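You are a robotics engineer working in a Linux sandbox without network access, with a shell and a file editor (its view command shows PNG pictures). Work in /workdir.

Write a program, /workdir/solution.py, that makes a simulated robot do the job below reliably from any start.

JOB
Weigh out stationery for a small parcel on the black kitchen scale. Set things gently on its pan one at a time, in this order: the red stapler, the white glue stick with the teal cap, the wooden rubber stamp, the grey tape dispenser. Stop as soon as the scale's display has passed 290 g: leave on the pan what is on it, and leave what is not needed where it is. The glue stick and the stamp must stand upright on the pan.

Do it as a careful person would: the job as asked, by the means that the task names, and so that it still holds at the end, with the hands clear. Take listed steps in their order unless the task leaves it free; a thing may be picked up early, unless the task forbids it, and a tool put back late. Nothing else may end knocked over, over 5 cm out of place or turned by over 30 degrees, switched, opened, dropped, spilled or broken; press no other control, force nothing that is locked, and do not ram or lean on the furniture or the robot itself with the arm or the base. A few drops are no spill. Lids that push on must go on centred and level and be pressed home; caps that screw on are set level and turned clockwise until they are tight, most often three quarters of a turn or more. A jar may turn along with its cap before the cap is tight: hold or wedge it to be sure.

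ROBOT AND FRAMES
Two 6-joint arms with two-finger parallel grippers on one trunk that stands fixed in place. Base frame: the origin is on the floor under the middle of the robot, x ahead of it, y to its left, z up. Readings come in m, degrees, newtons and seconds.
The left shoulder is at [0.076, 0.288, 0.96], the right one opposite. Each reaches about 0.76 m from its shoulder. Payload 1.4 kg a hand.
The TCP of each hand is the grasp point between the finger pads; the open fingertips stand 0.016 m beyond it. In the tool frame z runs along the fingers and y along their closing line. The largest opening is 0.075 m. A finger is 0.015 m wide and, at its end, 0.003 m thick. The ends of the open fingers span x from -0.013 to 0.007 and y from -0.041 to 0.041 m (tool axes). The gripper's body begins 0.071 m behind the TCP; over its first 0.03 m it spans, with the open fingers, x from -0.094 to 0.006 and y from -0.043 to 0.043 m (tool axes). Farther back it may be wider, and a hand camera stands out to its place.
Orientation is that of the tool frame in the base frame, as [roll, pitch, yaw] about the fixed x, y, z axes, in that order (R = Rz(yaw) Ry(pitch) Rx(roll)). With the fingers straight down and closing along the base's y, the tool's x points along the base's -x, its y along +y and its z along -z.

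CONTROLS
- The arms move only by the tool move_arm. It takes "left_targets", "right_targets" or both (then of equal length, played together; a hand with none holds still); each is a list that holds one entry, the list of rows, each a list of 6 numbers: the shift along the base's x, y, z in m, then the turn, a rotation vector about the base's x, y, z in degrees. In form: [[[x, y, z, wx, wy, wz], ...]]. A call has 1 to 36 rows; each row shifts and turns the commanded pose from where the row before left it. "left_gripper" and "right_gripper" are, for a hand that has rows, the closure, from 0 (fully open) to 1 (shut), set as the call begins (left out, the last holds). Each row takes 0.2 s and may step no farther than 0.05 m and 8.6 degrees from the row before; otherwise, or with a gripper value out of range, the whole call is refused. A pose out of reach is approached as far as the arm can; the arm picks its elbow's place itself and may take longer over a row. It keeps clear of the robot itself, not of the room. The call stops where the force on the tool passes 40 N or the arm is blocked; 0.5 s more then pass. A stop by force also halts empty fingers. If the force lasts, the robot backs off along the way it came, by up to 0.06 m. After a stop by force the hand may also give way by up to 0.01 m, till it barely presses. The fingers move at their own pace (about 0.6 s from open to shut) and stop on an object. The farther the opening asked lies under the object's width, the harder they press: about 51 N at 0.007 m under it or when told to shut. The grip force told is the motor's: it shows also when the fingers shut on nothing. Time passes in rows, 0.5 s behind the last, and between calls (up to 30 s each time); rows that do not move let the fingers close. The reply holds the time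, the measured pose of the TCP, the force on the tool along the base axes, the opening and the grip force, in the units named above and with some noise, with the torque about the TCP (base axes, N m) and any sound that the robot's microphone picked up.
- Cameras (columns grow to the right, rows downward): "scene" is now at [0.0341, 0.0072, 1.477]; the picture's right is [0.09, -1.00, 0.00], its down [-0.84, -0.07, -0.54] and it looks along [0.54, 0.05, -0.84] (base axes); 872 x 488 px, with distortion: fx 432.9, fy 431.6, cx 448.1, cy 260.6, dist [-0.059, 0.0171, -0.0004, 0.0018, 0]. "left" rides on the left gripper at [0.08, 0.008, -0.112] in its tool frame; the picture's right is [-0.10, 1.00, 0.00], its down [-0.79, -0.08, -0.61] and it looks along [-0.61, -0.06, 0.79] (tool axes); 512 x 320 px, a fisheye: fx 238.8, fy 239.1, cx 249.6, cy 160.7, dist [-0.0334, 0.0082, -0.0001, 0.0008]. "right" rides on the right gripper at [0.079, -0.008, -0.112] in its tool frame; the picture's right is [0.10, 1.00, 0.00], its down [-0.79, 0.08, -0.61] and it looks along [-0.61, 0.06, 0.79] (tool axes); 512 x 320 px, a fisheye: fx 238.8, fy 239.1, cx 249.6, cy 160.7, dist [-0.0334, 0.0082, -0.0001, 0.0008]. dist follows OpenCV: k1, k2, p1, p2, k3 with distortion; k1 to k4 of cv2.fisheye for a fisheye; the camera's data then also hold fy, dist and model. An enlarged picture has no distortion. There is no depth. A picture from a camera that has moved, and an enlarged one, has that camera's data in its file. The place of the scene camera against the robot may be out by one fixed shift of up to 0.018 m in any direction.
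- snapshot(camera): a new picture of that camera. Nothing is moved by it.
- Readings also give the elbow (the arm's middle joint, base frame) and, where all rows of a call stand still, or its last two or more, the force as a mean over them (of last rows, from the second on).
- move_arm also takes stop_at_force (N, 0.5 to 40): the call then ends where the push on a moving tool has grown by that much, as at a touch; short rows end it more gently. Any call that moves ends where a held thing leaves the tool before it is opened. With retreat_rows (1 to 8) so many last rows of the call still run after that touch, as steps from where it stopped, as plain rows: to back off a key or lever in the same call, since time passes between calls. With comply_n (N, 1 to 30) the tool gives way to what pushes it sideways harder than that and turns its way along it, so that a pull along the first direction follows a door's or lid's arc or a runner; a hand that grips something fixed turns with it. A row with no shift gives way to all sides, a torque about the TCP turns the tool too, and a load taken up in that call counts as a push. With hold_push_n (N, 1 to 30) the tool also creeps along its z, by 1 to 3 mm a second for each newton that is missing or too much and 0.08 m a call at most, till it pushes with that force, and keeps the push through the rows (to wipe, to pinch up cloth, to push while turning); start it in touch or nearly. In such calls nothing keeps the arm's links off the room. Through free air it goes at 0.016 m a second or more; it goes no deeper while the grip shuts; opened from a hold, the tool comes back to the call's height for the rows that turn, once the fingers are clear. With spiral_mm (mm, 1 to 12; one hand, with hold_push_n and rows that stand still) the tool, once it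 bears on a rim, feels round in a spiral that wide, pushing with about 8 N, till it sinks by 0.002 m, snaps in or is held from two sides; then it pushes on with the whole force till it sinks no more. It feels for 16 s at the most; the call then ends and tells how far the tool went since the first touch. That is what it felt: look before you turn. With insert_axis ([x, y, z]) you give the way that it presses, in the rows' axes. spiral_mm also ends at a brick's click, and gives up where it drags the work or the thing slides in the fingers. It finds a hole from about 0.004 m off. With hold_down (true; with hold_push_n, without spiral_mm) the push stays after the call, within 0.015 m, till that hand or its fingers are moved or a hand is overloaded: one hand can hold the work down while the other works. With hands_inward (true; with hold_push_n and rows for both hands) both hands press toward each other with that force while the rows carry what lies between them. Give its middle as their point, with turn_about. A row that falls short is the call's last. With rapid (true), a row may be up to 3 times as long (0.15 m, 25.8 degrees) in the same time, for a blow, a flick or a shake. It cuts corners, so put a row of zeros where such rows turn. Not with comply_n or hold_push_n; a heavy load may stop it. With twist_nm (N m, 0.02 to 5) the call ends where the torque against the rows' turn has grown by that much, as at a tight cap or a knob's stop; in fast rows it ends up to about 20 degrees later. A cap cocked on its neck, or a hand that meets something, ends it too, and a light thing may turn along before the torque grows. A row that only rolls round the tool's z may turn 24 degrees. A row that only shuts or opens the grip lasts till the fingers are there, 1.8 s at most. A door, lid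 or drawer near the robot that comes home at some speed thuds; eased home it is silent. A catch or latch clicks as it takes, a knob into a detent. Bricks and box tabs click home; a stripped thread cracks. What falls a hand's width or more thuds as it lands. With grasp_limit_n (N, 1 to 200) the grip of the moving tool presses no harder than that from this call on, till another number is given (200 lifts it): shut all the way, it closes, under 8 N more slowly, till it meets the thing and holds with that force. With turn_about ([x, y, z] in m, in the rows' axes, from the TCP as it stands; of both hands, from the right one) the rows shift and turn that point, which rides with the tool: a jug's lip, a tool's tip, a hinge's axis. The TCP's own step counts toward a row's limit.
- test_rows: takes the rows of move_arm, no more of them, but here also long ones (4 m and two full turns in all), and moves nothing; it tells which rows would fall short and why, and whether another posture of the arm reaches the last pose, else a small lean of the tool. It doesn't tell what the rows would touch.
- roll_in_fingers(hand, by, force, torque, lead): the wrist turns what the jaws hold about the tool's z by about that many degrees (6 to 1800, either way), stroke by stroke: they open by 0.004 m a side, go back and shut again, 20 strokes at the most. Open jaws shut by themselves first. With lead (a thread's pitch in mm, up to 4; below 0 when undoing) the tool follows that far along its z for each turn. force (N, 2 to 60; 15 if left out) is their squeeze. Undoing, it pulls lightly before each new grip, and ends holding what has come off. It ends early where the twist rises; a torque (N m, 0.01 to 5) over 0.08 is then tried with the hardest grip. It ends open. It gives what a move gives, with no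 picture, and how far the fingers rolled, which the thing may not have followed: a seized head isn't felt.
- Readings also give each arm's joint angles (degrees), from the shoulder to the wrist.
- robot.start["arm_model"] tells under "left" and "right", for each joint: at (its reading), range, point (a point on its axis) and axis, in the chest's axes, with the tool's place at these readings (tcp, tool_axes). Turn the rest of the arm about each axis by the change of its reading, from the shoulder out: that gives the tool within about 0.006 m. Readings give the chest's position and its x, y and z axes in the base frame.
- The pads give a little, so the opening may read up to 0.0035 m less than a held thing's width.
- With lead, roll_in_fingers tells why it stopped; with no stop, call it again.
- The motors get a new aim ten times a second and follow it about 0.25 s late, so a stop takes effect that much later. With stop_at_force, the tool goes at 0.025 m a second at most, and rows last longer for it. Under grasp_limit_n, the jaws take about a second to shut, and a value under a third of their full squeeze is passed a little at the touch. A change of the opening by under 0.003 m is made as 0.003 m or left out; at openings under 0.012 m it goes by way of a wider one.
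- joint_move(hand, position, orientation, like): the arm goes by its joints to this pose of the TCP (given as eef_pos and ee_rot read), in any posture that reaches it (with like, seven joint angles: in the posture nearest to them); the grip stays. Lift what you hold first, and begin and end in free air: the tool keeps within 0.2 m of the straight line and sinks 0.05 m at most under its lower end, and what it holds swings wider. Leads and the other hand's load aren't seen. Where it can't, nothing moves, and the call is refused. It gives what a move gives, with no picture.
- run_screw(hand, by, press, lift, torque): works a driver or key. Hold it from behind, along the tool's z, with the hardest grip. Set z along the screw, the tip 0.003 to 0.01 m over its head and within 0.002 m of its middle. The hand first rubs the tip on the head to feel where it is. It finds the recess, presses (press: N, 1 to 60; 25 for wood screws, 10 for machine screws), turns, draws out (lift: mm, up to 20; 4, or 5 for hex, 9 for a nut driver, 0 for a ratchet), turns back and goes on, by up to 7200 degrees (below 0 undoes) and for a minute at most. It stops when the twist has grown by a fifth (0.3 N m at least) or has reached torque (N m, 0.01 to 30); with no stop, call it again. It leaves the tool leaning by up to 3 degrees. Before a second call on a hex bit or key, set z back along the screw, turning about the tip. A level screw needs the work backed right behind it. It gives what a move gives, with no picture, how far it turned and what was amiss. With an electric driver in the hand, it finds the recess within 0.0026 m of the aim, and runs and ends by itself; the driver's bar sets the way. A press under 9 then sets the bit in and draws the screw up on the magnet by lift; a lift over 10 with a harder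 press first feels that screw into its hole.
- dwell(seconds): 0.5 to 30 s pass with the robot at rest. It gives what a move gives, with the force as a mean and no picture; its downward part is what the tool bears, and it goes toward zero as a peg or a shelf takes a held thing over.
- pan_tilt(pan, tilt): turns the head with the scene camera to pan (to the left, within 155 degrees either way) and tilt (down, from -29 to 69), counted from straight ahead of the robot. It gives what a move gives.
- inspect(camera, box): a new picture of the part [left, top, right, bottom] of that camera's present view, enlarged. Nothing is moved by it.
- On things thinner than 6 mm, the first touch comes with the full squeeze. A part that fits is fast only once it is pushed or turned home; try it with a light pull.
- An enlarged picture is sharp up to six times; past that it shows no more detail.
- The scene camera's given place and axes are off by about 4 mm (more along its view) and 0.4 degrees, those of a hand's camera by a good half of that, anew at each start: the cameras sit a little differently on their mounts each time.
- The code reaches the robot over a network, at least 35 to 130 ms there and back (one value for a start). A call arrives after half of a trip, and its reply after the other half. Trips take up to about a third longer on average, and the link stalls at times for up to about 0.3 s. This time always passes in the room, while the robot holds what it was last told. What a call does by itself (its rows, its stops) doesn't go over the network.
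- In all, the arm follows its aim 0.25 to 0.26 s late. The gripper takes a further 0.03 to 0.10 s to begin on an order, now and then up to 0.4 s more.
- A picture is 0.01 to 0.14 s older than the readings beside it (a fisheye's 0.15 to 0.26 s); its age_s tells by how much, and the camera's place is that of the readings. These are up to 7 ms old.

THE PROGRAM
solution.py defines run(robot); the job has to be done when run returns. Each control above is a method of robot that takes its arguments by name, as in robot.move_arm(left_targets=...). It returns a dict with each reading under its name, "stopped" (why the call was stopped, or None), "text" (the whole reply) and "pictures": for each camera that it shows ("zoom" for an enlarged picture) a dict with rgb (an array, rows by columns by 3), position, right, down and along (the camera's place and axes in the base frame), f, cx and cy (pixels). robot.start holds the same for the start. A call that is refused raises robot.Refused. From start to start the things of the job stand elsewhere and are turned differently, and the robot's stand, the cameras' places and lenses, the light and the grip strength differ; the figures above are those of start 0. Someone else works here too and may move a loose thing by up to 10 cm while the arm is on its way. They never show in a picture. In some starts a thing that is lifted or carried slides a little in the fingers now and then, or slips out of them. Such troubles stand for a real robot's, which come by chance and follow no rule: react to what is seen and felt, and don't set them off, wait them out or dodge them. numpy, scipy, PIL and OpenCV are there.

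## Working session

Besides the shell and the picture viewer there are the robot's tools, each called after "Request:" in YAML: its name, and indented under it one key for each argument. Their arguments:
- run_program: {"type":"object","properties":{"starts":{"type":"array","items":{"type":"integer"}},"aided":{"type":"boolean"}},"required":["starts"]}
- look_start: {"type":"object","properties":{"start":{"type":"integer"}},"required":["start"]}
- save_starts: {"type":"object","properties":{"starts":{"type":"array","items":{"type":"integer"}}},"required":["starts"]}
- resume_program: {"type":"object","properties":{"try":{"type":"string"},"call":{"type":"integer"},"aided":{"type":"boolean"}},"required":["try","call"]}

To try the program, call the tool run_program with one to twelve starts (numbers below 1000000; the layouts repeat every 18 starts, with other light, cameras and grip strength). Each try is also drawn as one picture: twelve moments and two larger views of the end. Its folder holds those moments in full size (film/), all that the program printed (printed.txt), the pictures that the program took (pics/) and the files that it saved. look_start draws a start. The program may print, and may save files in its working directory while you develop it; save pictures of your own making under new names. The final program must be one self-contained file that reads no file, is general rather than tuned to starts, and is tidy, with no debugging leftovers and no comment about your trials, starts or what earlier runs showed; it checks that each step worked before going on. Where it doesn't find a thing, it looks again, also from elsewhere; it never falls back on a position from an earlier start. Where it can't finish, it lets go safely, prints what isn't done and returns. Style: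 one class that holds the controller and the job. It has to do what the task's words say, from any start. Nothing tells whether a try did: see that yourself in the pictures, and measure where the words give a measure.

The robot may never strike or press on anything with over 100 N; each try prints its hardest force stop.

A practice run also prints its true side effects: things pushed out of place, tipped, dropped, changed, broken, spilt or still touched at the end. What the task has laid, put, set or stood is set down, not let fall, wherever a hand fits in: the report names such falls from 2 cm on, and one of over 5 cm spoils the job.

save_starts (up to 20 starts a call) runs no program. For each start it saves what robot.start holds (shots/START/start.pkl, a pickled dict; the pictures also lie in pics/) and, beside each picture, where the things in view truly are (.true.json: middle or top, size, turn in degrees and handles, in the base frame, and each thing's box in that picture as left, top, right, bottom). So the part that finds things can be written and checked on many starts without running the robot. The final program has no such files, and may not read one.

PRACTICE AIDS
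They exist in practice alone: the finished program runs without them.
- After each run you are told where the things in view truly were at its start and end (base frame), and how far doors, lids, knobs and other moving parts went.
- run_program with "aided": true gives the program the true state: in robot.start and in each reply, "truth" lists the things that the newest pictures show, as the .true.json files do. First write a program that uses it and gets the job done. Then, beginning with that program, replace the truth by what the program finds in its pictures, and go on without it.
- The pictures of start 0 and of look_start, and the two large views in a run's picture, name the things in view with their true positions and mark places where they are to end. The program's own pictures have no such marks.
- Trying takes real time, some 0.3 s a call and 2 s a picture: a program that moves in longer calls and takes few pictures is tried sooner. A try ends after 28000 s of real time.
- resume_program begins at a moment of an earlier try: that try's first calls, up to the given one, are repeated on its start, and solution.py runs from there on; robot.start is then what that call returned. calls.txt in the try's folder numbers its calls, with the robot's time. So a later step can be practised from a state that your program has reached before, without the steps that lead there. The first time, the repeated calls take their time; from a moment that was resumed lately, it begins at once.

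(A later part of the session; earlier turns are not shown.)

```bash
cd /workdir && sed -n 1,420p src/cls.py
```

```text
class Weigher:
    """The robot's controller and the job. A step that doesn't work out raises RuntimeError."""

    def __init__(self, robot):
        start = robot.start
        self.robot, self.reading, self.lenses = robot, dict(start), start['pictures']
        self.arms = {hand: describe_arm(start['arm_model'][hand], start['chest position']) for hand in HANDS}
        self.aims = {hand: self.read_pose(hand) for hand in HANDS}
        self.mounts = {hand: inverse(self.aims[hand]) @ camera_pose(self.lenses[hand]) for hand in HANDS}
        self.leads = {hand: np.zeros(6) for hand in HANDS}      # of the joints' commands, against friction
        self.errors = dict.fromkeys(HANDS)
        self.head = camera_pose(self.lenses['scene'])
        self.desk = USUAL_DESK_HEIGHT
        self.poses = {}             # where each thing was last seen
        self.lost = set(SHAPES)     # things whose place isn't known just now
        self.begun = []             # things that belong on the pan
        self.held = None            # name of the thing in the fingers
        self.hold = None            # its pose in the tool frame
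        self.hand = None            # the hand at work; the other one is parked

    # ------------------------------------------------------------- the job

    def run(self):
        trouble = None
        for _ in range(ROUNDS):
            try:
                self.clear_hands()
                self.survey()
                name = self.next_thing()
                if name is None:
                    return
                self.calibrate()
                self.take(name)
                self.deliver()
            except (RuntimeError, self.robot.Refused) as error:
                trouble = error
                print(f'Starting over: {trouble}')
        self.give_up(trouble)

    def next_thing(self):
        """The thing to bring to the pan now, or None when there is nothing more to do."""
        for name in [SCALE] + self.begun:
            self.make_sure_of(name)
        amiss = [name for name in self.begun if not self.is_placed(name)]
        if amiss:
            return amiss[0]
        grams = self.weigh()
        print(f'The display reads {grams} g.')
        if grams > LIMIT:
            return None
        if len(self.begun) == len(ORDER):
            print(f'Not done: everything is on the pan, and the display has not passed {LIMIT} g.')
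            return None
        self.begun.append(ORDER[len(self.begun)])
        return self.next_thing() if self.begun[-1] == ORDER[-1] else self.begun[-1]

    def slot(self, name):
        """A thing's place in the scale's frame; all move together when the last thing is needed."""
        return np.array(HANDLING[name]['places'][self.begun == list(ORDER)])

    def is_placed(self, name):
        T = inverse(self.poses[SCALE]) @ self.poses[name]
        in_the_way = self.begun == list(ORDER) and name != ORDER[-1] and np.hypot(*T[:2, 3] - self.slot(name)) > 0.015
        return on_pan(name, T, 0.007) and (lean(T) < 10 or not HANDLING[name]['stands']) and not in_the_way

    def give_up(self, trouble):
        try:
            self.clear_hands()
        except (RuntimeError, self.robot.Refused) as error:
            print(f'The hands are not clear: {error}')
        left = [name for name in self.begun if name in self.lost or not self.is_placed(name)]
        print(f'Not done: the display was not seen to pass {LIMIT} g; not placed: {", ".join(left) or "-"}; {trouble}.')

    # ------------------------------------------------- taking and setting down

    def take(self, name):
        """Grips a thing, planning anew whenever it turns out to lie differently."""
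        self.make_sure_of(name)
        for _ in range(4):
            hand, grasp = self.plan(name)
            if self.hand not in (None, hand):
                self.clear_hands()
            self.hand = hand
            self.travel(hand, self.above(hand, grasp))
            if self.close_in(hand, name, grasp):
                break
        else:
            raise RuntimeError(f'the {name} does not stay where it is seen')
        hold = inverse(self.tool(hand)) @ self.poses[name]
        self.move(hand, [], rest=6, grasp_limit_n=HANDLING[name]['force'], **{f'{hand}_gripper': 1.0})
        hold[1, 3] -= apply(hold, [grip_point(name, self.poses[name])])[0, 1]
        self.held, self.hold = name, hold
        self.check_grip(hand)

    def close_in(self, hand, name, grasp):
        """Brings the open fingers round a thing by sight; False if the plan no longer fits."""
        offset = inverse(self.poses[name]) @ grasp
        self.review(self.look('scene'), set(SHAPES) - {name})
        opening = self.widest_opening(hand, name, grasp)
        self.open(hand, opening)
        target = grasp
        for height in (0.05, 0, 0, 0):
            view = self.look(hand)
            self.spot(view, name)
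            before, target = target, self.poses[name] @ offset
            if apart(target, grasp) > 0.02 or self.room(hand, name, target, opening) < 0.004:
                return False
            if apart(target, self.tool(hand)) < 0.003 and apart(target, before) < 0.003:
                return True
            self.settle(hand, raised(target, height))
        return apart(target, self.tool(hand)) < 0.006

    def deliver(self):
        """Lifts the held thing, carries it by stages, looking at it after each, and sets it down."""
        hand, name, goal = self.hand, self.held, None
        self.settle(hand, raised(self.tool(hand), CARRY_HEIGHT), pace=0.01)
        for _ in range(16):
            self.look_round(hand)
            goal, route = self.plan_carrying(hand, name, goal)
            step = step_between(self.poses[name], goal)
            if np.hypot(*step[:2]) > 0.006 or np.linalg.norm(step[3:]) > np.radians(4):
                self.move(hand, route[:STAGE if len(route) > 1.5 * STAGE else None], pace=0.012)
            elif step[2] < -1.5 * CARRY_HEIGHT:
                self.settle(hand, raised(goal, 0.01) @ inverse(self.hold), pace=0.008)
            else:
                self.lower(hand, goal)
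                self.check_hold(self.look(hand), hand)
                if np.linalg.norm(step_between(self.poses[name], goal)[3:5]) < np.radians(6):
                    return self.release(hand)
                self.settle(hand, raised(self.tool(hand), CARRY_HEIGHT), pace=0.008)
        raise RuntimeError(f'the {name} does not get to its place')

    def lower(self, hand, goal):
        """Creeps down until the display shows the touch; without its help, until just past the goal."""
        empty = self.read_display('scene') if self.floor_under(self.held, goal) > self.desk else None
        target = goal @ inverse(self.hold)
        self.settle(hand, raised(target, 0.005), pace=0.005, tries=1)
        for _ in range(12):
            height = self.tool(hand)[2, 3] - target[2, 3]
            grams = None if empty is None else self.read_display('scene')
            if height < -0.001 if grams is None else grams > empty + HANDLING[self.held]['touch']:
                return
            if height < -0.012 or self.reading[f'{hand}_force'][2] > 12:
                return
            self.move(hand, [raised(target, height - 0.002)], rest=0)

    def release(self, hand):
        name, self.held = self.held, None
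        self.open(hand, self.widest_opening(hand, name, self.tool(hand)))
        self.lost.add(name)

    def check_grip(self, hand):
        name, width = self.held, self.reading[f'{hand}_grip_width']
        if width < 0.7 * HANDLING[name]['width'] or 'left the tool' in (self.reading['stopped'] or ''):
            self.held = None
            self.lost.add(name)
            raise RuntimeError(f'the {name} is not in the fingers')
        self.poses[name] = self.tool(hand) @ self.hold

    def clear_hands(self):
        """Sets down whatever is held where it is, lets go, and parks."""
        if self.held:
            floor = self.floor_under(self.held, self.poses[self.held])
            drop = resting(SHAPES[self.held], self.poses[self.held], floor)[2, 3] - self.poses[self.held][2, 3]
            self.move(self.hand, [raised(self.tool(self.hand), drop - 0.004)], pace=0.004, stop_at_force=8)
            self.release(self.hand)
        for hand, side in HANDS.items():
            parked = pose((0.2, 0.39 * side, 1), pointing(0, 0))
            if apart(self.tool(hand), parked) > 0.03:
                if self.reading[f'{hand}_grip_width'] < 0.02 or self.reading[f'{hand}_grip_force'] > 3:
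                    self.open(hand, 0.06)
                self.travel(hand, parked)
        self.hand = None

    # ------------------------------------------------------------- planning

    def plan(self, name):
        """The hand and the grasp with which to bring a thing to the pan, or else to a handier place."""
        T = self.poses[name]
        own = [prism(apply(T, points), bearing(T[:3, 0])) for _, points in SHAPES[name]]
        grasps, awkwardness = grasps_of(name, T)
        options = []
        for hand in HANDS:
            costs = awkwardness + self.pose_costs(hand, name, grasps)
            costs += np.linalg.norm(T[:3, 3] - self.arms[hand]['base']) / 0.08
            costs[clearance(*self.spheres(hand, grasps, FULL_OPENING), own) < 0.001] = np.inf
            options += [(cost, hand, grasp) for cost, grasp in zip(costs, grasps) if cost < np.inf]
        options.sort(key=lambda option: option[0])
        for goals, goal_costs in self.goals(name):
            best, tried = (np.inf, None, None), []
            for cost, hand, grasp in options:
                kind = hand, *np.round(grasp[2, :3], 2)
                if cost + goal_costs.min(initial=np.inf) < best[0] and tried.count(kind) < 2:
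                    tried.append(kind)
                    more, _, route = self.placing(hand, name, inverse(grasp) @ T, goals, goal_costs, best[0] - cost)
                    if cost + more < best[0] and self.in_reach(hand, [self.above(hand, grasp), grasp, *route]):
                        best = cost + more, hand, grasp
            if best[1]:
                return best[1:]
        raise RuntimeError(f'no way to move the {name}')

    def plan_carrying(self, hand, name, goal):
        """The goal of the held thing and the tool's route to it; an earlier goal is kept while it can be."""
        kept = [] if goal is None else [(goal[None], np.zeros(1))]
        for goals, costs in chain(kept, self.goals(name)):
            cost, goal, route = self.placing(hand, name, self.hold, goals, costs)
            if cost < np.inf:
                return goal, route
        raise RuntimeError(f'no place for the {name}')

    def goals(self, name):
        """Poses to set a thing down in, with their costs: on the pan, or else on the desk, to take it anew."""
        T, scale, shape, stands = self.poses[name], self.poses[SCALE], SHAPES[name], HANDLING[name]['stands']
        as_it_lies = turn('z', -bearing(T[:3, 2 if stands and lean(T) > 45 else 0])) @ T[:3, :3]
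        proper = np.eye(3) if stands or lean(T) < 45 else as_it_lies
        length = np.ptp(corners(shape), axis=0) @ [1, -1, 0]
        x, y, yaw = combinations(*np.linspace(-0.06, 0.06, 13) + PAN_MIDDLE[:, None], np.arange(0, 360, 10))
        goals = resting(shape, pose(np.c_[x, y, 0 * x], turn('z', yaw) @ proper), PAN_TOP)
        costs = np.hypot(*(np.c_[x, y] - self.slot(name)).T) / 0.012 + 40 * length * abs(np.sin(np.radians(yaw)))
        fitting = on_pan(name, goals, 0)
        yield scale @ goals[fitting], costs[fitting]
        x, y, yaw = combinations(np.arange(0.3, 0.56, 0.025), np.arange(-0.35, 0.36, 0.025), np.arange(0, 360, 30))
        attitudes = [(proper, 40 * length * abs(np.sin(np.radians(yaw))))]
        if stands and lean(T) > 45:     # it is easiest to stand up with its top slanting toward the robot
            attitudes.append((as_it_lies, 8 * abs(np.cos(np.radians(yaw)) + 0.5)))
        for attitude, costs in attitudes:
            goals = resting(shape, pose(np.c_[x, y, 0 * x], turn('z', yaw) @ attitude), self.desk)
            free = clearance(apply(goals, lattice(shape) * [1, 1, 0.1]), 0, self.floors()[:1]) > 0.03
            yield goals[free], (costs + np.hypot(x - 0.42, y - scale[1, 3]) / 0.03)[free]

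    def placing(self, hand, name, hold, goals, costs, limit=np.inf):
        """The cheapest of the goals for a thing held so: the cost, the goal and the tool's route."""
        costs = costs + np.linalg.norm(step_between(self.poses[name], goals)[:, 3:], axis=1) / 1.5
        goals, costs = goals[costs < limit], costs[costs < limit]
        costs += self.pose_costs(hand, name, goals @ inverse(hold))
        goals, costs = goals[costs < limit], costs[costs < limit]
        costs += crowding(clearance(apply(goals, lattice(SHAPES[name])), 0, self.obstacles(name)) + 0.003)
        costs += 2 * self.hides_display(hand, goals @ inverse(hold))
        best = np.inf, None, None
        for k in np.argsort(costs)[:8]:
            if costs[k] < min(limit, best[0]):
                cost, route = self.route(hand, name, hold, goals[k])
                if costs[k] + cost < best[0]:
                    best = costs[k] + cost, goals[k], route
        return best

    def route(self, hand, name, hold, goal):
        """The best low way to carry a thing to over its goal: the cost and the tool's poses."""
        shape, obstacles = SHAPES[name], self.obstacles(name) + self.floors()
        step = step_between(self.poses[name], goal)
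        length = np.hypot(*step[:2])
        share = np.linspace(0, 1, 3 + int(max(length, 0.12 * np.linalg.norm(step[3:])) / 0.012))[:, None]
        bulges = np.array([0, 0.15, -0.15, 0.3, -0.3, 0.5, -0.5])
        aside = bulges[:, None, None] * 4 * share * (1 - share) * np.r_[np.cross(UP, step[:3]), 0, 0, 0]
        ways = resting(shape, stepped(self.poses[name], (share * step + aside).reshape(-1, 6)), self.desk)
        tools = ways @ inverse(hold)
        lifts = np.maximum(lift_needed(apply(ways, lattice(shape)), 0, obstacles),
                           lift_needed(*self.spheres(hand, tools, HANDLING[name]['width']), obstacles))
        lifts = maximum_filter1d(lifts.reshape(len(bulges), -1), 3) + CARRY_HEIGHT
        tools = raised(tools, lifts.ravel())
        costs = np.maximum(lifts.max(axis=1) - 0.04, 0) / 0.008 + 15 * length * bulges ** 2
        costs += 0.3 * self.strain(hand, tools, 1).reshape(lifts.shape).mean(axis=1)
        return costs.min(), tools.reshape(*lifts.shape, 4, 4)[np.argmin(costs)]

    def pose_costs(self, hand, name, tools):
        """What it costs to come straight down into these tool poses, the fingers just clear of the thing."""
        costs = self.strain(hand, tools, 2 if self.held else 7) + 0.3 * self.strain(hand, self.above(hand, tools), 1)
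        opening, fine = HANDLING[name]['width'] + 0.013, costs < np.inf
        costs[fine] += crowding(self.room(hand, name, tools[fine], opening))
        return costs

    def strain(self, hand, tools, least):
        """How awkward tool poses are for an arm; infinite with fewer than least degrees to spare."""
        arm = self.arms[hand]
        angles = posture(arm, self.as_read(hand, tools))[0]
        spare = np.degrees((arm['play'] - abs(wrapped(angles - arm['middle']))).min(axis=-1))
        spare = np.minimum(spare, 0.6 * (np.degrees(angles[..., 2]) - LEAST_BEND))
        return np.where(spare > least, (np.maximum(25 - spare, 0) / 10) ** 2, np.inf)

    def spheres(self, hand, tools, opening):
        """Centres and radii of spheres that cover the hand and the outer part of its arm."""
        centres, radii = hand_spheres(opening)
        _, points, axes = posture(self.arms[hand], tools)
        shoulder, elbow, fourth, wrist = np.moveaxis(points[..., 1:5, :], -2, 0)
        crank = elbow + 0.06 * np.cross(unit(fourth - elbow), axes[..., 1, :])
        arm = np.stack([*np.linspace(shoulder, elbow, 6)[3:], *np.linspace(crank, fourth, 6),
                        wrist + 0.045 * axes[..., 4, :]], axis=-2)
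        return np.concatenate([apply(tools, centres), arm], axis=-2), np.r_[radii, np.full(10, 0.045)]

    def obstacles(self, name):
        """Prisms round the robot's body and round the things, but for the scale and the one named."""
        return BODY + [prism(apply(T, corners(SHAPES[other])), bearing(T[:3, 0]))
                       for other, T in self.poses.items() if other not in (name, SCALE)]

    def floors(self):
        scale = self.poses[SCALE]
        return [prism(apply(scale, corners(SHAPES[SCALE])), bearing(scale[:3, 0])), prism(apply(scale, lathe((2000, 0))))]

    def room(self, hand, name, tools, opening):
        """The gap round the robot at these tool poses; it may come nearer to the floors than to the things."""
        spheres = self.spheres(hand, tools, opening)
        return np.minimum(clearance(*spheres, self.obstacles(name)), clearance(*spheres, self.floors()) + 0.005)

    def hides_display(self, hand, tools):
        centres, radii = self.spheres(hand, tools, 0.04)
        display = apply(self.poses[SCALE], [middle(DISPLAY)])[0]
        off_line = np.linalg.norm(np.cross(centres - display, unit(self.head[:3, 3] - display)), axis=-1)
        return (off_line < radii + 0.025).any(axis=-1)

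    def widest_opening(self, hand, name, tool):
        openings = np.minimum(HANDLING[name]['width'] + np.array([0.05, 0.035, 0.024, 0.018, 0.013]), FULL_OPENING)
        gaps = [min(self.room(hand, name, tool, opening), 0.012) for opening in openings]
        return openings[np.argmax(np.round(gaps, 3))]

    def above(self, hand, tools):
        """Tool poses moved to where the hand passes over everything, and drawn in where the arm is stretched."""
        centres, radii = hand_spheres(FULL_OPENING)
        tools = raised(tools, self.desk + TRAVEL_HEIGHT - (apply(tools, centres)[..., 2] - radii).min(axis=-1))
        points = posture(self.arms[hand], self.as_read(hand, tools))[1]
        span = points[..., 3, :] - points[..., 1, :]
        excess = np.linalg.norm(span, axis=-1, keepdims=True) - 0.96 * sum(self.arms[hand]['lengths'][1:3])
        return pose(tools[..., :3, 3] - np.maximum(excess, 0) * unit(span) * [1, 1, 0], tools[..., :3, :3])

    def in_reach(self, hand, waypoints):
        waypoints = np.array(waypoints)[np.linspace(0, len(waypoints) - 1, min(len(waypoints), 30)).astype(int)]
        rows = as_rows(np.array([self.aims[hand], *self.as_read(hand, waypoints)]))
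        return 'fall short' not in self.robot.test_rows(**{f'{hand}_targets': [rows]})['text']

    # --------------------------------------------------------------- seeing

    def look(self, camera, around=None):
        """An enlarged picture round some points, or else of all that matters to that camera."""
        lens = self.lenses[camera]
        place = self.head if camera == 'scene' else self.tool(camera) @ self.mounts[camera]
        if around is not None:
            box = box_round(lens, place, around)
        elif camera == 'scene':
            box = box_round(lens, place, np.column_stack(combinations(*WORK_AREA.T, [self.desk, self.desk + 0.1])))
        else:
            box = (np.tile(lens['rgb'].shape[1::-1], 2) * [0.2, 0, 0.78, 0.72]).astype(int).tolist()
        picture = self.robot.inspect(camera=camera, box=box)['pictures']['zoom']
        if camera == 'scene':
            place = camera_pose(picture)
            robot = [centre + radius * BALL for hand in HANDS
                     for centre, radius in zip(*self.spheres(hand, self.tool(hand), self.reading[f'{hand}_grip_width']))]
        else:
            parts = [points for _, points in fingers(self.reading[f'{camera}_grip_width'])] + [PALM]
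            robot = [apply(self.tool(camera), points) for points in parts]
        return dict(name=camera, camera=place, f=picture['f'], centre=np.array([picture['cx'], picture['cy']]),
                    rgb=picture['rgb'], layers=layers(picture['rgb'], desk_white(picture['rgb'])), robot=robot)

    def sight_of(self, view, name):
        """The view, marked with what may hide a thing."""
        others = [apply(T, points) for other, T in self.poses.items() if other not in {name, SCALE} | self.lost
                  for _, points in SHAPES[other]]
        return behind(view, view['robot'] + others)

    def turn_head(self, pan, tilt):
        self.robot.pan_tilt(pan=pan, tilt=tilt)
        self.head = camera_pose(self.robot.snapshot(camera='scene')['pictures']['scene'])

    def survey(self):
        if SCALE in self.lost:
            self.turn_head(*HEAD_POSES[0])
        self.review(self.look('scene'), SHAPES)

    def review(self, view, names):
        """Checks that things are where they were, and looks for those that aren't."""
        for name in SHAPES:
            if name in names and name not in self.lost:
                seen = follow(self.sight_of(view, name), SHAPES[name], self.poses[name], spread(6, 2, 0.7, 3), 0.01)
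                if seen['visible'] > 0.4 and (seen['match'] < 0.4 or apart(seen['pose'], self.poses[name]) > 0.009):
                    self.lost.add(name)
            if name in names and name in self.lost and (name == SCALE or SCALE in self.poses):
                self.find(view, name)

    def find(self, view, name):
        """Looks closely at the patches of a thing's colour, those near its last place first."""
        spots = colour_spots(view, SHAPES[name], self.desk)
        if name in self.poses:
            spots = spots[np.argsort(np.linalg.norm(spots - self.poses[name][:3, 3], axis=1))]
        size, best, found = np.ptp(corners(SHAPES[name]), axis=0).max(), 0.36, None
        for spot in spots:
            if best < 0.65:
                close = self.look('scene', spot + (0.6 * size + 0.06) * BALL) if view['name'] == 'scene' else view
                seen = self.recognise(self.sight_of(close, name), name, spot)
                if seen['match'] > 0.5 and seen['match'] * seen['visible'] > best:
                    best, found = seen['match'] * seen['visible'], seen['pose']
        if found is not None:
            self.poses[name] = found
            self.lost.discard(name)
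            if name == SCALE:
                self.poses[name], self.desk = pose(found[:3, 3], turn('z', bearing(found[:3, 0]))), found[2, 3]

    def recognise(self, view, name, spot):
        """The best fit of a thing, lying in any way, whose colour shows at spot."""
        shape, fits = SHAPES[name], []
        reach = 0.5 * np.ptp(shape[0][1], axis=0).max() + 0.015
        doubt = spread(15, 2 if SCALE in self.poses else 30, 0.7, 10)
        for attitude in ATTITUDES[name]:
            rotations = turn('z', np.arange(0, 360, 10)) @ turn('xy', attitude)
            guesses = [align(view, shape, self.seated(view, name, pose(spot - R @ middle(shape[:1]), R)), reach)
                       for R in rotations]
            for _, T in sorted(guesses, key=lambda guess: -guess[0])[:4]:
                fits.append(follow(view, shape, self.seated(view, name, T), doubt, 0.01))
        best = max(fits, key=lambda seen: seen['support'] * seen['match'])
        if best['match'] < 0.6 and name != SCALE:
            askew = follow(view, shape, best['pose'], spread(10, 6, 10, 10), 0.01)
            return askew if askew['match'] > 0.65 else best
        return best

    def seated(self, view, name, T):
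        """T slid along the line of sight until the thing rests on the scale or the desk."""
        ray = apply(T, [middle(SHAPES[name][:1])])[0] - view['camera'][:3, 3]
        for floor in (self.desk + PAN_TOP, self.desk):
            slid = pose(T[:3, 3] + ray / ray[2] * (resting(SHAPES[name], T, floor) - T)[2, 3], T[:3, :3])
            if self.floor_under(name, slid) == floor:
                break
        return slid
```

```bash
cd /workdir && sed -n 420,640p src/cls.py; sed -n 335,365p src/head.py
```

```text
    def floor_under(self, name, T):
        if name == SCALE:
            return self.desk
        local = apply(inverse(self.poses[SCALE]) @ T, [middle(SHAPES[name])])[0]
        return self.desk + PAN_TOP * (abs(local[:2]) < corners(SHAPES[SCALE])[:, :2].max(axis=0)).all()

    def make_sure_of(self, name):
        """Looks for a lost thing with the head turned other ways, and then with the hands."""
        if name not in self.lost:
            return
        self.clear_hands()
        for head in (*HEAD_POSES[1:], HEAD_POSES[0]):
            if name in self.lost or head == HEAD_POSES[0]:
                self.turn_head(*head)
                self.review(self.look('scene'), self.lost | {name})
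        if name in self.lost and name != SCALE:
            self.calibrate()
            for hand, side in HANDS.items():
                for x, y in ((0.33, 0.3), (0.52, 0.3), (0.52, 0.08), (0.33, 0.08)):
                    if name in self.lost:
                        self.travel(hand, pose((x, y * side, self.desk + 0.24), pointing(0, 30)))
                        self.find(self.look(hand), name)
                self.clear_hands()
        if name in self.lost:
            raise RuntimeError(f'the {name} is nowhere to be seen')

    def spot(self, view, name):
        """Takes a thing's pose from a hand's picture."""
        seen = follow(self.sight_of(view, name), SHAPES[name], self.poses[name], spread(8, 4, 1, 4), 0.02)
        if seen['match'] > 0.45:
            self.poses[name] = seen['pose']
            return
        self.lost.add(name)
        self.find(view, name)
        if name in self.lost:
            raise RuntimeError(f'the {name} is not where it was')

    def look_round(self, hand):
        """While carrying: checks the other things, the arm's errors and the hold."""
        self.review(self.look('scene'), set(SHAPES) - {self.held})
        view = self.look(hand)
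        self.check_hold(view, hand)
        self.sight_scale(view, hand, self.read_pose(hand), spread(6, 6, 1.5, 1.5), 0.015)
        self.poses[self.held] = self.tool(hand) @ self.hold

    def check_hold(self, view, hand):
        """Measures how the held thing sits in the fingers; it may have slid or swung between the pads."""
        name, tool = self.held, self.tool(hand)
        view = dict(self.sight_of(view, name), camera=self.mounts[hand])
        shape = [(colour, points - inverse(self.hold)[:3, 3]) for colour, points in SHAPES[name]]
        expected, swing = pose(rotation=self.hold[:3, :3]), HANDLING[name]['swing']
        seen = follow(view, shape, expected, np.r_[0.003, 0.001, 0.003, np.radians([swing, 3, swing])], 0.008)
        if seen['match'] < 0.6:
            starts = pose(rotation=turn('y', [-40, -25, -12, 0, 12, 25, 40])) @ expected
            doubt = np.r_[0.008, 0.002, 0.008, np.radians([3 * swing, 10, 3 * swing])]
            other = max((follow(view, shape, T, doubt, 0.02) for T in starts), key=lambda fitted: fitted['support'])
            seen = other if other['support'] > 1.2 * seen['support'] else seen
        if seen['match'] > 0.35:
            self.hold = seen['pose'] @ inverse(expected) @ self.hold
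        self.poses[name] = tool @ self.hold

    def read_display(self, camera):
        """The grams that the display shows, or None if it can't be read from here."""
        scale = self.poses[SCALE]
        view = behind(self.look(camera, apply(scale, middle(DISPLAY) + 0.07 * BALL * [0.8, 1, 0])), [])
        seen = follow(view, DISPLAY, scale, spread(5, 10, 0.5, 1), 0.02)
        if seen['match'] < 0.75 or seen['visible'] < 0.95:
            return None
        low, high = corners(DISPLAY).min(axis=0), corners(DISPLAY).max(axis=0)
        face = np.column_stack(combinations(np.linspace(high[0], low[0], 96), np.linspace(high[1], low[1], 240), high[2]))
        pixels = project(view, apply(seen['pose'], face)).reshape(96, 240, 2)
        return read_number(sample(view['rgb'].astype(np.float32).mean(axis=2), pixels))

    def weigh(self):
        """A steady reading of the display, from the head or else from a hand."""
        for camera in ('scene', *HANDS):
            if camera != 'scene':
                self.calibrate()
                self.travel(camera, self.viewpoints(camera, apply(self.poses[SCALE], [middle(DISPLAY)])[0])[0])
            readings = [self.read_display(camera)]
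            while len(readings) < 5 and (readings[-1] is None or readings.count(readings[-1]) < 2):
                self.robot.dwell(seconds=0.5)
                readings.append(self.read_display(camera))
            self.clear_hands()
            if readings[-1] is not None and readings.count(readings[-1]) > 1:
                return readings[-1]
        raise RuntimeError('the display cannot be read')

    # ----------------------------------------------------- the arms' errors

    def calibrate(self):
        """Lets each hand look at its fingers and at the scale from several sides."""
        for hand in HANDS:
            if self.errors[hand]:
                continue
            scale, views = self.poses[SCALE], []
            for viewpoint in self.viewpoints(hand, scale[:3, 3]):
                self.travel(hand, viewpoint)
                views.append((self.look(hand), self.read_pose(hand)))
            self.clear_hands()
            self.survey()
            if self.poses[SCALE] is not scale or SCALE in self.lost:
                raise RuntimeError('the scale has moved')
            shape, doubt = fingers(self.reading[f'{hand}_grip_width']), spread(2.3, 2.3, 0.25, 0.25)
            fits = [follow(behind(dict(view, camera=self.mounts[hand]), []), shape, pose(), doubt, 0.01)
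                    for view, _ in views]
            shifts = [seen['pose'][:3, 3] for seen in fits if seen['match'] > 0.2]
            if shifts:
                self.mounts[hand][:3, 3] -= np.median(shifts, axis=0)
            for view, read in views:
                self.sight_scale(view, hand, read, spread(30, 30, 5, 5), 0.09)
            if not self.errors[hand] or len(self.errors[hand]['sightings']) < 3:
                self.errors[hand] = None
                raise RuntimeError(f'the {hand} hand has no good sight of the scale')

    def viewpoints(self, hand, target):
        """Up to six unlike tool poses from which a hand's camera sees a point, the handiest first."""
        heading, tilt, distance = combinations(np.arange(-45, 46, 15), np.arange(5, 56, 10), (0.3, 0.34, 0.38, 0.42))
        rotations = pointing(heading + bearing(target - self.arms[hand]['base']), tilt)
        offsets = self.mounts[hand][:3, 3] + distance[:, None] * unit(np.array([-0.25, 0, 1]))
        tools = pose(target - (rotations @ offsets[..., None])[..., 0], rotations)
        costs = self.strain(hand, tools, 8) + crowding(self.room(hand, SCALE, tools, FULL_OPENING) - 0.03)
        costs += 10 * distance + abs(heading) / 45 + abs(tilt - 25) / 30
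        costs[tools[:, 2, 3] < self.above(hand, tools)[:, 2, 3] + 0.01] = np.inf
        order = [k for k in np.argsort(costs) if costs[k] < np.inf]
        if not order:
            raise RuntimeError(f'the {hand} hand cannot look at the scale')
        angles, chosen = posture(self.arms[hand], tools)[0], order[:1]
        for _ in range(5):
            chosen.append(min(order, key=lambda k: likeness(wrapped(angles[k] - angles[chosen]), 0).max()))
        return tools[chosen]

    def sight_scale(self, view, hand, read, doubt, reach):
        """Learns an arm's error from where its camera sees the scale; read is the tool's pose as it was read."""
        believed, scale = self.as_true(hand, read), self.poses[SCALE]
        view = dict(self.sight_of(view, SCALE), camera=believed @ self.mounts[hand])
        seen = follow(view, SHAPES[SCALE], scale, doubt, reach)
        if seen['match'] < 0.65 or seen['visible'] < 0.3 or SCALE in self.lost:
            return
        lever = np.eye(6)
        lever[:3, 3:] = np.cross(np.eye(3), believed[:3, 3] - scale[:3, 3]).T
        error = step_between(read, scale @ inverse(seen['pose']) @ believed) - lever @ seen['step']
        covariance = 4 * lever @ seen['covariance'] @ lever.T + np.diag(spread(0.5, 0.5, 0.1, 0.1) ** 2)
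        earlier = self.errors[hand]['sightings'] if self.errors[hand] else []
        self.errors[hand] = explain(earlier + [(*error_modes(self.arms[hand], read), error, covariance)])

    def error_at(self, hand, read):
        known = self.errors[hand]
        if not known:
            return np.zeros(read.shape[:-2] + (6,))
        angles, modes = error_modes(self.arms[hand], read)
        return known['offsets'] @ modes + likeness(angles, known['angles']) @ known['rests']

    def as_true(self, hand, read):
        return stepped(read, self.error_at(hand, read))

    def as_read(self, hand, true):
        return stepped(true, -self.error_at(hand, stepped(true, -self.error_at(hand, true))))

    # --------------------------------------------------------------- moving

    def read_pose(self, hand):
        return pose(self.reading[f'{hand}_eef_pos'], turn('xyz', self.reading[f'{hand}_ee_rot']))

    def tool(self, hand):
        """Where the tool truly is."""
        return self.as_true(hand, self.read_pose(hand))

    def move(self, hand, waypoints, pace=0.033, catch_up=1.0, rest=1, **options):
        """Takes the tool through true poses, making good that share of its present lag, and rests some rows."""
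        rows = []
        if len(waypoints):
            start = stepped(self.aims[hand], catch_up * step_between(self.aims[hand], self.read_pose(hand)))
            path = subdivided(np.array([start, *self.as_read(hand, np.array(waypoints))]), pace)
            angles, modes = error_modes(self.arms[hand], path)
            leads = [self.leads[hand]]
            for change in np.diff(angles, axis=0):
                leads.append(np.clip(leads[-1] + 4 * change, -DRAG, DRAG))
            rows = as_rows(stepped(path, np.einsum('kj,kjs->ks', leads, modes[:, :6])))
            self.aims[hand], self.leads[hand] = path[-1], leads[-1]
        rows += [[0.0] * 6] * rest
        for first in range(0, len(rows), 36):
            self.reading = self.robot.move_arm(**{f'{hand}_targets': [rows[first:first + 36]]}, **options)
            if self.reading['stopped']:
                self.aims[hand], self.leads[hand] = self.read_pose(hand), np.zeros(6)
            if self.held and hand == self.hand:
                self.check_grip(hand)
            if self.reading['stopped']:
                if 'stop_at_force' in options:
                    return
                raise RuntimeError(self.reading['stopped'])

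    def settle(self, hand, target, pace=0.02, tries=3):
        """Moves to a pose and makes good what the soft joints leave."""
        self.move(hand, [target], pace)
        for _ in range(tries):
            if apart(self.tool(hand), target) < 0.002:
                break
            self.move(hand, [target], pace, catch_up=0.7)

    def travel(self, hand, target):
        """Takes the empty hand straight up, and over everything to a pose, where it opens."""
        clear = self.above(hand, self.tool(hand))
        if self.tool(hand)[2, 3] < clear[2, 3] - 0.015:
            self.move(hand, [clear], pace=0.02, rest=0)
        self.move(hand, [target], **{f'{hand}_gripper': 0.0})

    def open(self, hand, opening):
        self.move(hand, [], rest=3, **{f'{hand}_gripper': float(1 - opening / FULL_OPENING)})


def run(robot):
    Weigher(robot).run()
    arm['middle'] = angles + np.sign(dot(axes, own_axes)) * np.radians(ranges.mean(axis=1) - at)
    arm['play'] = np.radians(np.ptp(ranges, axis=1)) / 2
    return arm


def wrapped(angle):
    return (angle + np.pi) % (2 * np.pi) - np.pi


def error_modes(arm, T):
    """Joint angles at T, and the tool's steps for an offset of each joint and a shift of the whole arm."""
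    angles, points, axes = posture(arm, T)
    modes = np.concatenate([np.cross(axes, T[..., None, :3, 3] - points), axes], axis=-1)
    shifts = np.broadcast_to(np.eye(3, 6), modes.shape[:-2] + (3, 6))
    return wrapped(angles - arm['middle']), np.concatenate([modes, shifts], axis=-2)


def likeness(angles, others):
    """How alike the remaining errors of two postures are."""
    return np.exp(-0.5 * ((angles[..., None, :] - others) ** 2).sum(axis=-1) / 0.45 ** 2)


def explain(sightings):
    """Fits an arm's errors to sightings, each (angles, modes, error, covariance), leaving out those that clash."""
    angles, modes, errors, covariances = map(np.array, zip(*sightings))
    modes = np.hstack(modes)
    precision = np.linalg.inv(modes.T * OFFSET_VARIANCE @ modes + block_diag(*covariances)
                              + np.kron(likeness(angles, angles), np.diag(REST_VARIANCE)))
    weights = (precision @ errors.ravel()).reshape(-1, 6)
    blocks = precision.reshape(len(weights), 6, -1, 6)
    surprises = [weight @ np.linalg.solve(blocks[k, :, k], weight) for k, weight in enumerate(weights)]
```

```bash
cd /workdir && cat src/debug.py src/inject.py src/plots.py dev/ed.py dev/show.py; ls runs | tail -10; ls runs/014_2163* 
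```

```text
# ---- debugging tail (not part of the final program)
import pickle, time, traceback
np.set_printoptions(precision=1, suppress=True, linewidth=200)
LOG = open('log.txt', 'w'); RECORD = []; STATE = dict(w=None, n=0, truth={})
def log(*a):
    print('%6.1f' % STATE['w'].reading.get('clock', 0), *a, file=LOG, flush=True)
def mm(step): return '[%s | %s]' % (' '.join('%.1f' % v for v in step[:3] * 1000), ' '.join('%.1f' % v for v in np.degrees(step[3:])))
def brief(T):
    return '(%.3f %.3f %.3f yaw %.0f lean %.1f)' % (*T[:3, 3], bearing(T[:3, 0]), lean(T))
def name_of(shape):
    if shape is DISPLAY: return 'display'
    for n, s in SHAPES.items():
        if s is shape or (len(s) == len(shape) and s[0][0] == shape[0][0] and len(s[0][1]) == len(shape[0][1])): return n
    return 'fingers'
_follow = follow
def follow(view, shape, T, doubt, reach):
    seen = _follow(view, shape, T, doubt, reach)
    if not STATE.get('quiet'):
        log('    fit #%d %s %s m%.2f v%.2f s%.0f' % (view['id'], view['name'], name_of(shape), seen['match'], seen['visible'], seen['support']), mm(step_between(T, seen['pose'])))
        RECORD.append(dict(id=view['id'], camera=view['camera'], what=name_of(shape), shape=shape, T=T, doubt=doubt, reach=reach, pose=seen['pose'], match=seen['match'],
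                           free=cv2.imencode('.png', np.uint16(np.minimum(view['free'], 9) * 1000))[1]))
    return seen
VIEWS = {}; MOVES = []
class Spy:
    def __init__(s, robot): s.r = robot; s.start = robot.start; s.Refused = robot.Refused
    def __getattr__(s, k):
        f = getattr(s.r, k)
        def call(**a):
            r = f(**a); STATE['n'] += 1
            for t in r.get('truth') or []: STATE['truth'][t['name']] = t
            if k == 'test_rows' and 'fall short' in r['text']: log('   test_rows', r['text'][:200])
            if k == 'move_arm': MOVES.append((a, {x: y for x, y in r.items() if x not in ('truth', 'text', 'pictures')}, STATE['w'].held))
            if r.get('stopped'): log('   STOPPED', r['stopped'])
            return r
        return call
class Debug(Weigher):
    def look(s, camera, around=None):
        v = super().look(camera, around); v['id'] = STATE['n']
        VIEWS[v['id']] = {k: x for k, x in v.items() if k not in ('layers', 'robot')}
        VIEWS[v['id']].update(poses=dict(s.poses), desk=s.desk, rgb=cv2.imencode('.png', v['rgb'])[1], robot=v['robot'])
        return v
    def versus(s, name):
        t, S = STATE['truth'].get(name), STATE['truth'].get('kitchen scale')
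        if not t or not S or name not in s.poses or 'yaw' not in t: return ''
        own = apply(s.poses[name], [middle(SHAPES[name])])[0] - s.poses[SCALE][:3, 3]
        return 'vs truth %s yaw %.0f tilt %s' % ((own - t['centre'] + S['centre'])[:2] * 1000, (bearing(s.poses[name][:3, 0]) - t['yaw'] + 180) % 360 - 180, t.get('tilt'))
    def recognise(s, view, name, spot):
        STATE['quiet'] = True; seen = super().recognise(view, name, spot); STATE['quiet'] = False
        log('   recognise #%d %s at %s m%.2f v%.2f s%.0f' % (view['id'], name, np.round(spot * 1000), seen['match'], seen['visible'], seen['support']), brief(seen['pose']))
        RECORD.append(dict(id=view['id'], camera=view['camera'], what=name, shape=SHAPES[name], spot=spot, pose=seen['pose'], match=seen['match'],
                           free=cv2.imencode('.png', np.uint16(np.minimum(view['free'], 9) * 1000))[1]))
        return seen
    def find(s, view, name):
        super().find(view, name); log('  find', name, 'LOST' if name in s.lost else s.versus(name))
    def plan(s, name):
        t = time.process_time(); hand, g = super().plan(name)
        head = bearing(np.cross(g[:3, 1], UP))
        log('PLAN', name, hand, brief(s.poses[name]), 'heading %.0f tilt %.0f' % (head, np.degrees(np.arctan2(g[:3, 2] @ turn('z', head)[:, 0], -g[2, 2]))), '%.1fs' % (time.process_time() - t))
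        return hand, g
    def plan_carrying(s, hand, name, goal):
        goal, route = super().plan_carrying(hand, name, goal)
        log('  carry', brief(s.poses[name]), s.versus(name), '-> scale', brief(inverse(s.poses[SCALE]) @ goal), len(route), 'top %.0f' % (1000 * (apply(route @ s.hold, corners(SHAPES[name]))[..., 2].min(1).max() - s.desk)))
        return goal, route
    def move(s, hand, waypoints, pace=0.033, catch_up=1.0, rest=1, **o):
        try: super().move(hand, waypoints, pace, catch_up, rest, **o)
        finally:
            log('   move', hand, len(waypoints), np.round(s.tool(hand)[:3, 3] * 1000), 'miss', mm(step_between(s.aims[hand], s.read_pose(hand))), 'w %.1f f %.0f' % (s.reading[hand + '_grip_width'] * 1000, s.reading[hand + '_grip_force']), 'F', s.reading[hand + '_force'])
    def sight_scale(s, view, hand, read, doubt, reach):
        before = s.error_at(hand, read); super().sight_scale(view, hand, read, doubt, reach)
        log('   sight', hand, len(s.errors[hand]['sightings']) if s.errors[hand] else 0, 'error', mm(s.error_at(hand, read)), 'change', mm(s.error_at(hand, read) - before))
    def calibrate(s):
        old = {h: m.copy() for h, m in s.mounts.items()}; todo = not all(s.errors.values()); super().calibrate()
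        if todo: log('MOUNTS', [(s.mounts[h] - old[h])[:3, 3] * 1000 for h in HANDS], [np.degrees(s.errors[h]['offsets'][:6]) for h in HANDS])
    def read_display(s, camera):
        STATE['quiet'] = False; g = super().read_display(camera); log('   display', camera, g); return g
    def spot(s, view, name):
        super().spot(view, name); log('  spot', brief(s.poses[name]), s.versus(name))
for _n in ('take', 'deliver', 'lower', 'release', 'survey', 'make_sure_of', 'close_in'):
    def _wrap(n):
        def f(s, *a):
            log(n.upper(), *[x for x in a if isinstance(x, str)])
            try: return getattr(Weigher, n)(s, *a)
            except RuntimeError as e: log('!!', n, e); raise
        return f
    setattr(Debug, _n, _wrap(_n))
def run(robot):
    w = STATE['w'] = Debug(Spy(robot))
    try: w.run()
    except Exception: traceback.print_exc(file=LOG); raise
    finally:
        log('END cpu %.0f' % time.process_time()); pickle.dump((VIEWS, RECORD), open('views.pkl', 'wb'))
        pickle.dump((MOVES, {x: y for x, y in robot.start.items() if x != 'pictures'}), open('moves.pkl', 'wb'))


# ---- practice only: stage troubles, to try the recovery
import os, json
def edge_distance(w, T, name):
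    c = apply(inverse(w.poses[SCALE]) @ T, [middle(SHAPES[name])])[..., 0, :2]
    return (abs(c) - [0.1095, 0.0845]).max(axis=-1)
class Staged(Debug):
    plot = []
    def due(s, kind, name=None):
        for p in s.plot:
            if p[0] == kind and (name is None or p[1] == name):
                s.plot.remove(p); log('STAGED', p); return p
    def plan_carrying(s, hand, name, goal):
        goal, route = super().plan_carrying(hand, name, goal)
        p = s.due('drop', name) or s.due('topple', name) or s.due('fail', name)
        if p:
            route = subdivided(route, 0.002); d = edge_distance(s, route @ s.hold, name)
            k = int(np.argmax(d < p[2])) if (d < p[2]).any() else len(d) - 1
            s.move(hand, route[list(range(0, k, 6)) + [k]], pace=0.012)
            if p[0] == 'fail': raise RuntimeError('staged failure')
            if p[0] == 'topple':
                T = s.tool(hand) @ s.hold; tool = s.tool(hand)
                R = Rotation.from_rotvec(np.radians(p[3]) * tool[:3, 1] + np.radians(p[4]) * np.cross(tool[:3, 1], UP)).as_matrix()
                G = resting(SHAPES[name], pose(tool[:3, 3], R) @ pose(-tool[:3, 3]) @ T, s.floor_under(name, T) + 0.01)
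                s.settle(hand, G @ inverse(s.hold), pace=0.012)
            s.held = None; s.lost.add(name); s.open(hand, 0.075)
            raise RuntimeError('staged slip')
        return goal, route
    def take(s, name):
        p = s.due('moved', name)
        if p:
            T = s.poses[p[2]]; s.poses[p[2]] = pose(T[:3, 3] + [p[3], p[4], 0], turn('z', p[5]) @ T[:3, :3])
        return super().take(name)
    def close_in(s, hand, name, grasp):
        return super().close_in(hand, name, grasp)
    def read_display(s, camera):
        return None if camera == 'scene' and ['blind'] in s.plot else super().read_display(camera)
    def find(s, view, name):
        if view['name'] == 'scene' and ['hide', name] in s.plot and name not in s.begun[:-1] and not s.__dict__.get('shown'): return
        super().find(view, name)
        if ['hide', name] in s.plot and name not in s.lost: s.shown = True
def run(robot):
    global LIMIT
    w = STATE['w'] = Staged(Spy(robot))
    key = '%.4f' % sum(robot.start['left_eef_pos'] + robot.start['right_eef_pos'])
    log('CWD', os.getcwd(), key)
    digits = ''.join(c if c.isdigit() else ' ' for c in os.getcwd().split('start')[-1]).split() if 'start' in os.getcwd() else []
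    w.plot = list(PLOTS[int(digits[0]) // 18 % len(PLOTS)] if digits else PLOTS[int(robot.start['pictures']['scene']['rgb'].sum()) % len(PLOTS)])
    print('staged', w.plot)
    if ['limit'] in w.plot: LIMIT = 400
    try: w.run()
    except Exception: traceback.print_exc(file=LOG); raise
    finally:
        log('END cpu %.0f' % time.process_time()); pickle.dump((VIEWS, RECORD), open('views.pkl', 'wb'))
PLOTS = [
 [['drop', 'stapler', 0.004], ['topple', 'glue stick', 0.08, 30, 0], ['topple', 'rubber stamp', 0.1, 0, 35]],
 [['drop', 'stapler', 0.012], ['drop', 'glue stick', 0.004], ['drop', 'rubber stamp', 0.004]],
 [['moved', 'stapler', 'stapler', -0.08, 0.05, 20], ['moved', 'glue stick', 'glue stick', 0.0, 0.09, 0], ['moved', 'rubber stamp', 'scale', 0.05, -0.05, 10]],
 [['limit']],
]
class Ed:
    def __init__(s,p): s.p=p; s.s=open(p).read()
    def rep(s,a,b,n=1):
        assert s.s.count(a)==n,(s.s.count(a),a); s.s=s.s.replace(a,b)
    def between(s,a,b,new):
        assert s.s.count(a)==1,(s.s.count(a),a); i=s.s.index(a); j=s.s.index(b,i+1); s.s=s.s[:i]+new+s.s[j:]
    def save(s): open(s.p,'w').write(s.s)
import pickle,sys,glob
exec(open('/workdir/src/head.py').read())
np.set_printoptions(precision=1,suppress=True,linewidth=200)
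_C={}
def load(run):
    if run not in _C: _C[run]=pickle.load(open(f'/workdir/runs/{run}/views.pkl','rb'))
    return _C[run]
def view_of(run,rec):
    v=dict(load(run)[0][rec['id']]); v['rgb']=cv2.imdecode(v['rgb'],1); v['layers']=layers(v['rgb'],desk_white(v['rgb']))
    v['camera']=rec['camera']; v['free']=cv2.imdecode(rec['free'],-1).astype('f')/1000; return v
def overlay(view,shape,T,size=320,margin=30,label='',flip=False,raw=False):
    P,n,c,ok=outline(view,shape,T); uv=project(view,P); d,cl=edges(view,uv,n,c,3)
    a=project(view,apply(T,corners(shape))); lo,hi=a.min(0)-margin,a.max(0)+margin; mid=(lo+hi)/2; k=size/(hi-lo).max()
    if flip: k=-k
    M=np.array([[k,0,size/2-k*mid[0]],[0,k,size/2-k*mid[1]]]); im=cv2.warpAffine(view['rgb'][:,:,::-1].copy(),M,(size,size),flags=cv2.INTER_CUBIC)
    for p,o,dd,w in zip(uv@M[:,:2].T+M[:,2],ok,d,cl):
        col=(255,0,0) if not o else (0,255,0) if (w>0.4 and abs(dd)<1.2) else (0,255,255) if w>0.4 else (255,0,255)
        if not raw: cv2.circle(im,(int(p[0]*8),int(p[1]*8)),8,col,-1,cv2.LINE_AA,shift=3)
    cv2.putText(im,label,(2,12),0,0.42,(0,0,0),3); cv2.putText(im,label,(2,12),0,0.42,(255,255,255),1)
    return im
def sheet(ims,cols,out='/workdir/dev/a.jpg'):
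    ims=list(ims)
    while len(ims)%cols: ims.append(ims[0]*0)
    cv2.imwrite(out,np.vstack([np.hstack(ims[i:i+cols]) for i in range(0,len(ims),cols)]),[cv2.IMWRITE_JPEG_QUALITY,88])
if __name__=='__main__':
    ims=[]
    for a in sys.argv[1:]:
        run,what,ids=a.split(':')
        for i in map(int,ids.split(',')):
            rec=[r for r in load(run)[1] if r['id']==i and what in r['what']][0]; v=view_of(run,rec)
            ims.append(overlay(v,rec['shape'],rec['pose'],size=400,label='%s #%d %.2f'%(run,i,rec['match']),flip=v['name']!='scene'))
    sheet(ims,4)
013_start1007
013_start1008
013_start1009
013_start1010
013_start1011
013_start1013
014_start2163
014_start2182
014_start2203
014_start2216ls: cannot access 'runs/014_2163*': No such file or directory
```

```bash
cd /workdir && cat dev/plantest2.py; cat dev/plantest.py | head -60
```

```text
import sys
mode=sys.argv[1]; N=int(sys.argv[2]); verbose=len(sys.argv)>3
sys.argv=sys.argv[:1]
exec(open('dev/plantest.py').read().split("if __name__")[0])
def clear(w,name,T,gap=0.01,scale=True):
    P=apply(T,lattice(SHAPES[name]))
    obs=w.obstacles(name)[3:]+(w.floors()[:1] if scale else [])
    P=P.copy(); P[:,2]=np.minimum(P[:,2],w.desk+0.01) if scale else P[:,2]
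    return clearance(P,0,obs)>gap and P[:,0].min()>0.235 and P[:,1].min()>-0.55
def placed(w,names):
    for n in names:
        w.begun.append(n); w.poses[n]=w.poses[SCALE]@pose([*w.slot(n),PAN_TOP])
res=[]
for i in range(N):
    rng=np.random.default_rng(i); st=i%18; w=world(st)
    if mode=='moved':
        k=rng.integers(3); name=ORDER[k]; placed(w,ORDER[:k]); T0=w.poses[name]
        while True:
            a=rng.uniform(0,360); T=pose(T0[:3,3]+turn('z',a)[:,0]*rng.uniform(0.04,0.1),turn('z',rng.uniform(-30,30))@T0[:3,:3])
            if clear(w,name,T,0.02): break
    elif mode=='scale':
        T0=w.poses[SCALE]; name=None
        for _ in range(999):
            a=rng.uniform(0,360); w.poses[SCALE]=pose(T0[:3,3]+turn('z',a)[:,0]*rng.uniform(0.04,0.1),turn('z',rng.uniform(-20,20)))
            if all(clear(w,n,w.poses[n]) for n in ORDER): break
        o=[];ok=True
        for n in ORDER[:3]:
            w.begun.append(n); a,b=bring(w,n); o+=b; ok&=a
        res.append((ok,len(o)-2))
        if not ok or verbose: print(i,st,w.poses[SCALE][:2,3],' | '.join(o),flush=True)
        continue
    else:
        k={'glue':1,'stamp':2,'stapler':0}[mode.split('_')[0]]; name=ORDER[k]; placed(w,ORDER[:k]); T0=w.poses[name]
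        while True:
            att=ATTITUDES[name][rng.integers(1,len(ATTITUDES[name]))]; R=turn('z',rng.uniform(0,360))@turn('xy',att)
            if mode.endswith('_pan'):
                c=apply(w.poses[SCALE],[[rng.uniform(-.06,.08),rng.uniform(-.02,.07),0]])[0]
                T=resting(SHAPES[name],pose(c-R@middle(SHAPES[name]),R),w.desk+PAN_TOP)
                if clear(w,name,T,0.002,False): break
            else:
                c=T0[:3,3]+(w.poses[SCALE][:3,3]-T0[:3,3])*rng.uniform(0,.8)+np.r_[rng.normal(0,.04,2),0]
                T=resting(SHAPES[name],pose(c-R@middle(SHAPES[name]),R),w.desk)
                if clear(w,name,T,0.002): break
    w.poses[name]=T; w.begun.append(name)
    ok,o=bring(w,name); res.append((ok,len(o)))
    if not ok or verbose: print(i,st,name,T[:2,3],'yaw %.0f'%bearing(T[:3,2 if lean(T)>45 and HANDLING[name]['stands'] else 0]),'sc',w.poses[SCALE][:2,3],' | '.join(o),flush=True)
res=np.array(res); print(mode,'ok',res[:,0].mean(),'legs',np.bincount(res[res[:,0]==1,1]))
import pickle,json,time,sys
exec(open('src/head.py').read()+open('src/cls.py').read())
np.set_printoptions(precision=3,suppress=True,linewidth=200)
class Fake:
    Refused=KeyError
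    def __init__(s,st): s.start=pickle.load(open(f'shots/{st}/start.pkl','rb'))
    def test_rows(s,**k): return {'text':''}
def world(st):
    T={}
    for c in ['scene','left','right']:
        for t in json.load(open(f'shots/{st}/pics/000_{c}.true.json'))['things']: T[t['name']]=t
    w=Weigher(Fake(st)); w.desk=.74; w.lost=set(); w.head=pose((0.03,0,1.477))
    w.poses={n:pose([*T[n]['centre'][:2],.74],turn('z',T[n]['yaw'])) for n in ORDER}
    w.poses[SCALE]=pose([*T['kitchen scale']['centre'][:2],.74])
    return w
def describe(w,hand,T):
    z=T[:3,2]; y=T[:3,1]; head=bearing(np.cross(y,UP)); f=turn('z',head)[:,0]
    return 'h%4.0f t%3.0f s%.1f'%(head,np.degrees(np.arctan2(z@f,-z[2])),w.strain(hand,T,0))
def bring(w,name,verbose=True,limit=4):
    out=[]
    for trip in range(limit):
        t=time.time()
        try: hand,grasp=w.plan(name)
        except RuntimeError as e: out.append('FAIL '+name); return False,out
        t=time.time()-t
        w.hold=inverse(grasp)@w.poses[name]
        goal,route=w.plan_carrying(hand,name,None)
        low=apply(route@w.hold,corners(SHAPES[name]))[...,2].min(1)-w.desk
        w.poses[name]=goal; L=inverse(w.poses[SCALE])@goal
        out.append('%s %s>%s (%3.0f,%3.0f,%4.0f) z%2.0f %.1fs'%(hand[0],describe(w,hand,grasp),describe(w,hand,goal@inverse(w.hold)),L[0,3]*1e3,L[1,3]*1e3,bearing(L[:3,0]),low.max()*1e3,t))
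        if w.is_placed(name): return True,out
    out.append('LOOP '+name); return False,out
if __name__=='__main__':
  for st in map(int,sys.argv[1:]) if sys.argv[1:] else range(18):
    w=world(st); o=[]
    for n in ORDER[:3]:
        w.begun.append(n); o+=bring(w,n)[1]
    print('%2d'%st,' | '.join(o),[len(w.viewpoints(h,w.poses[SCALE][:3,3])) for h in HANDS],flush=True)
```

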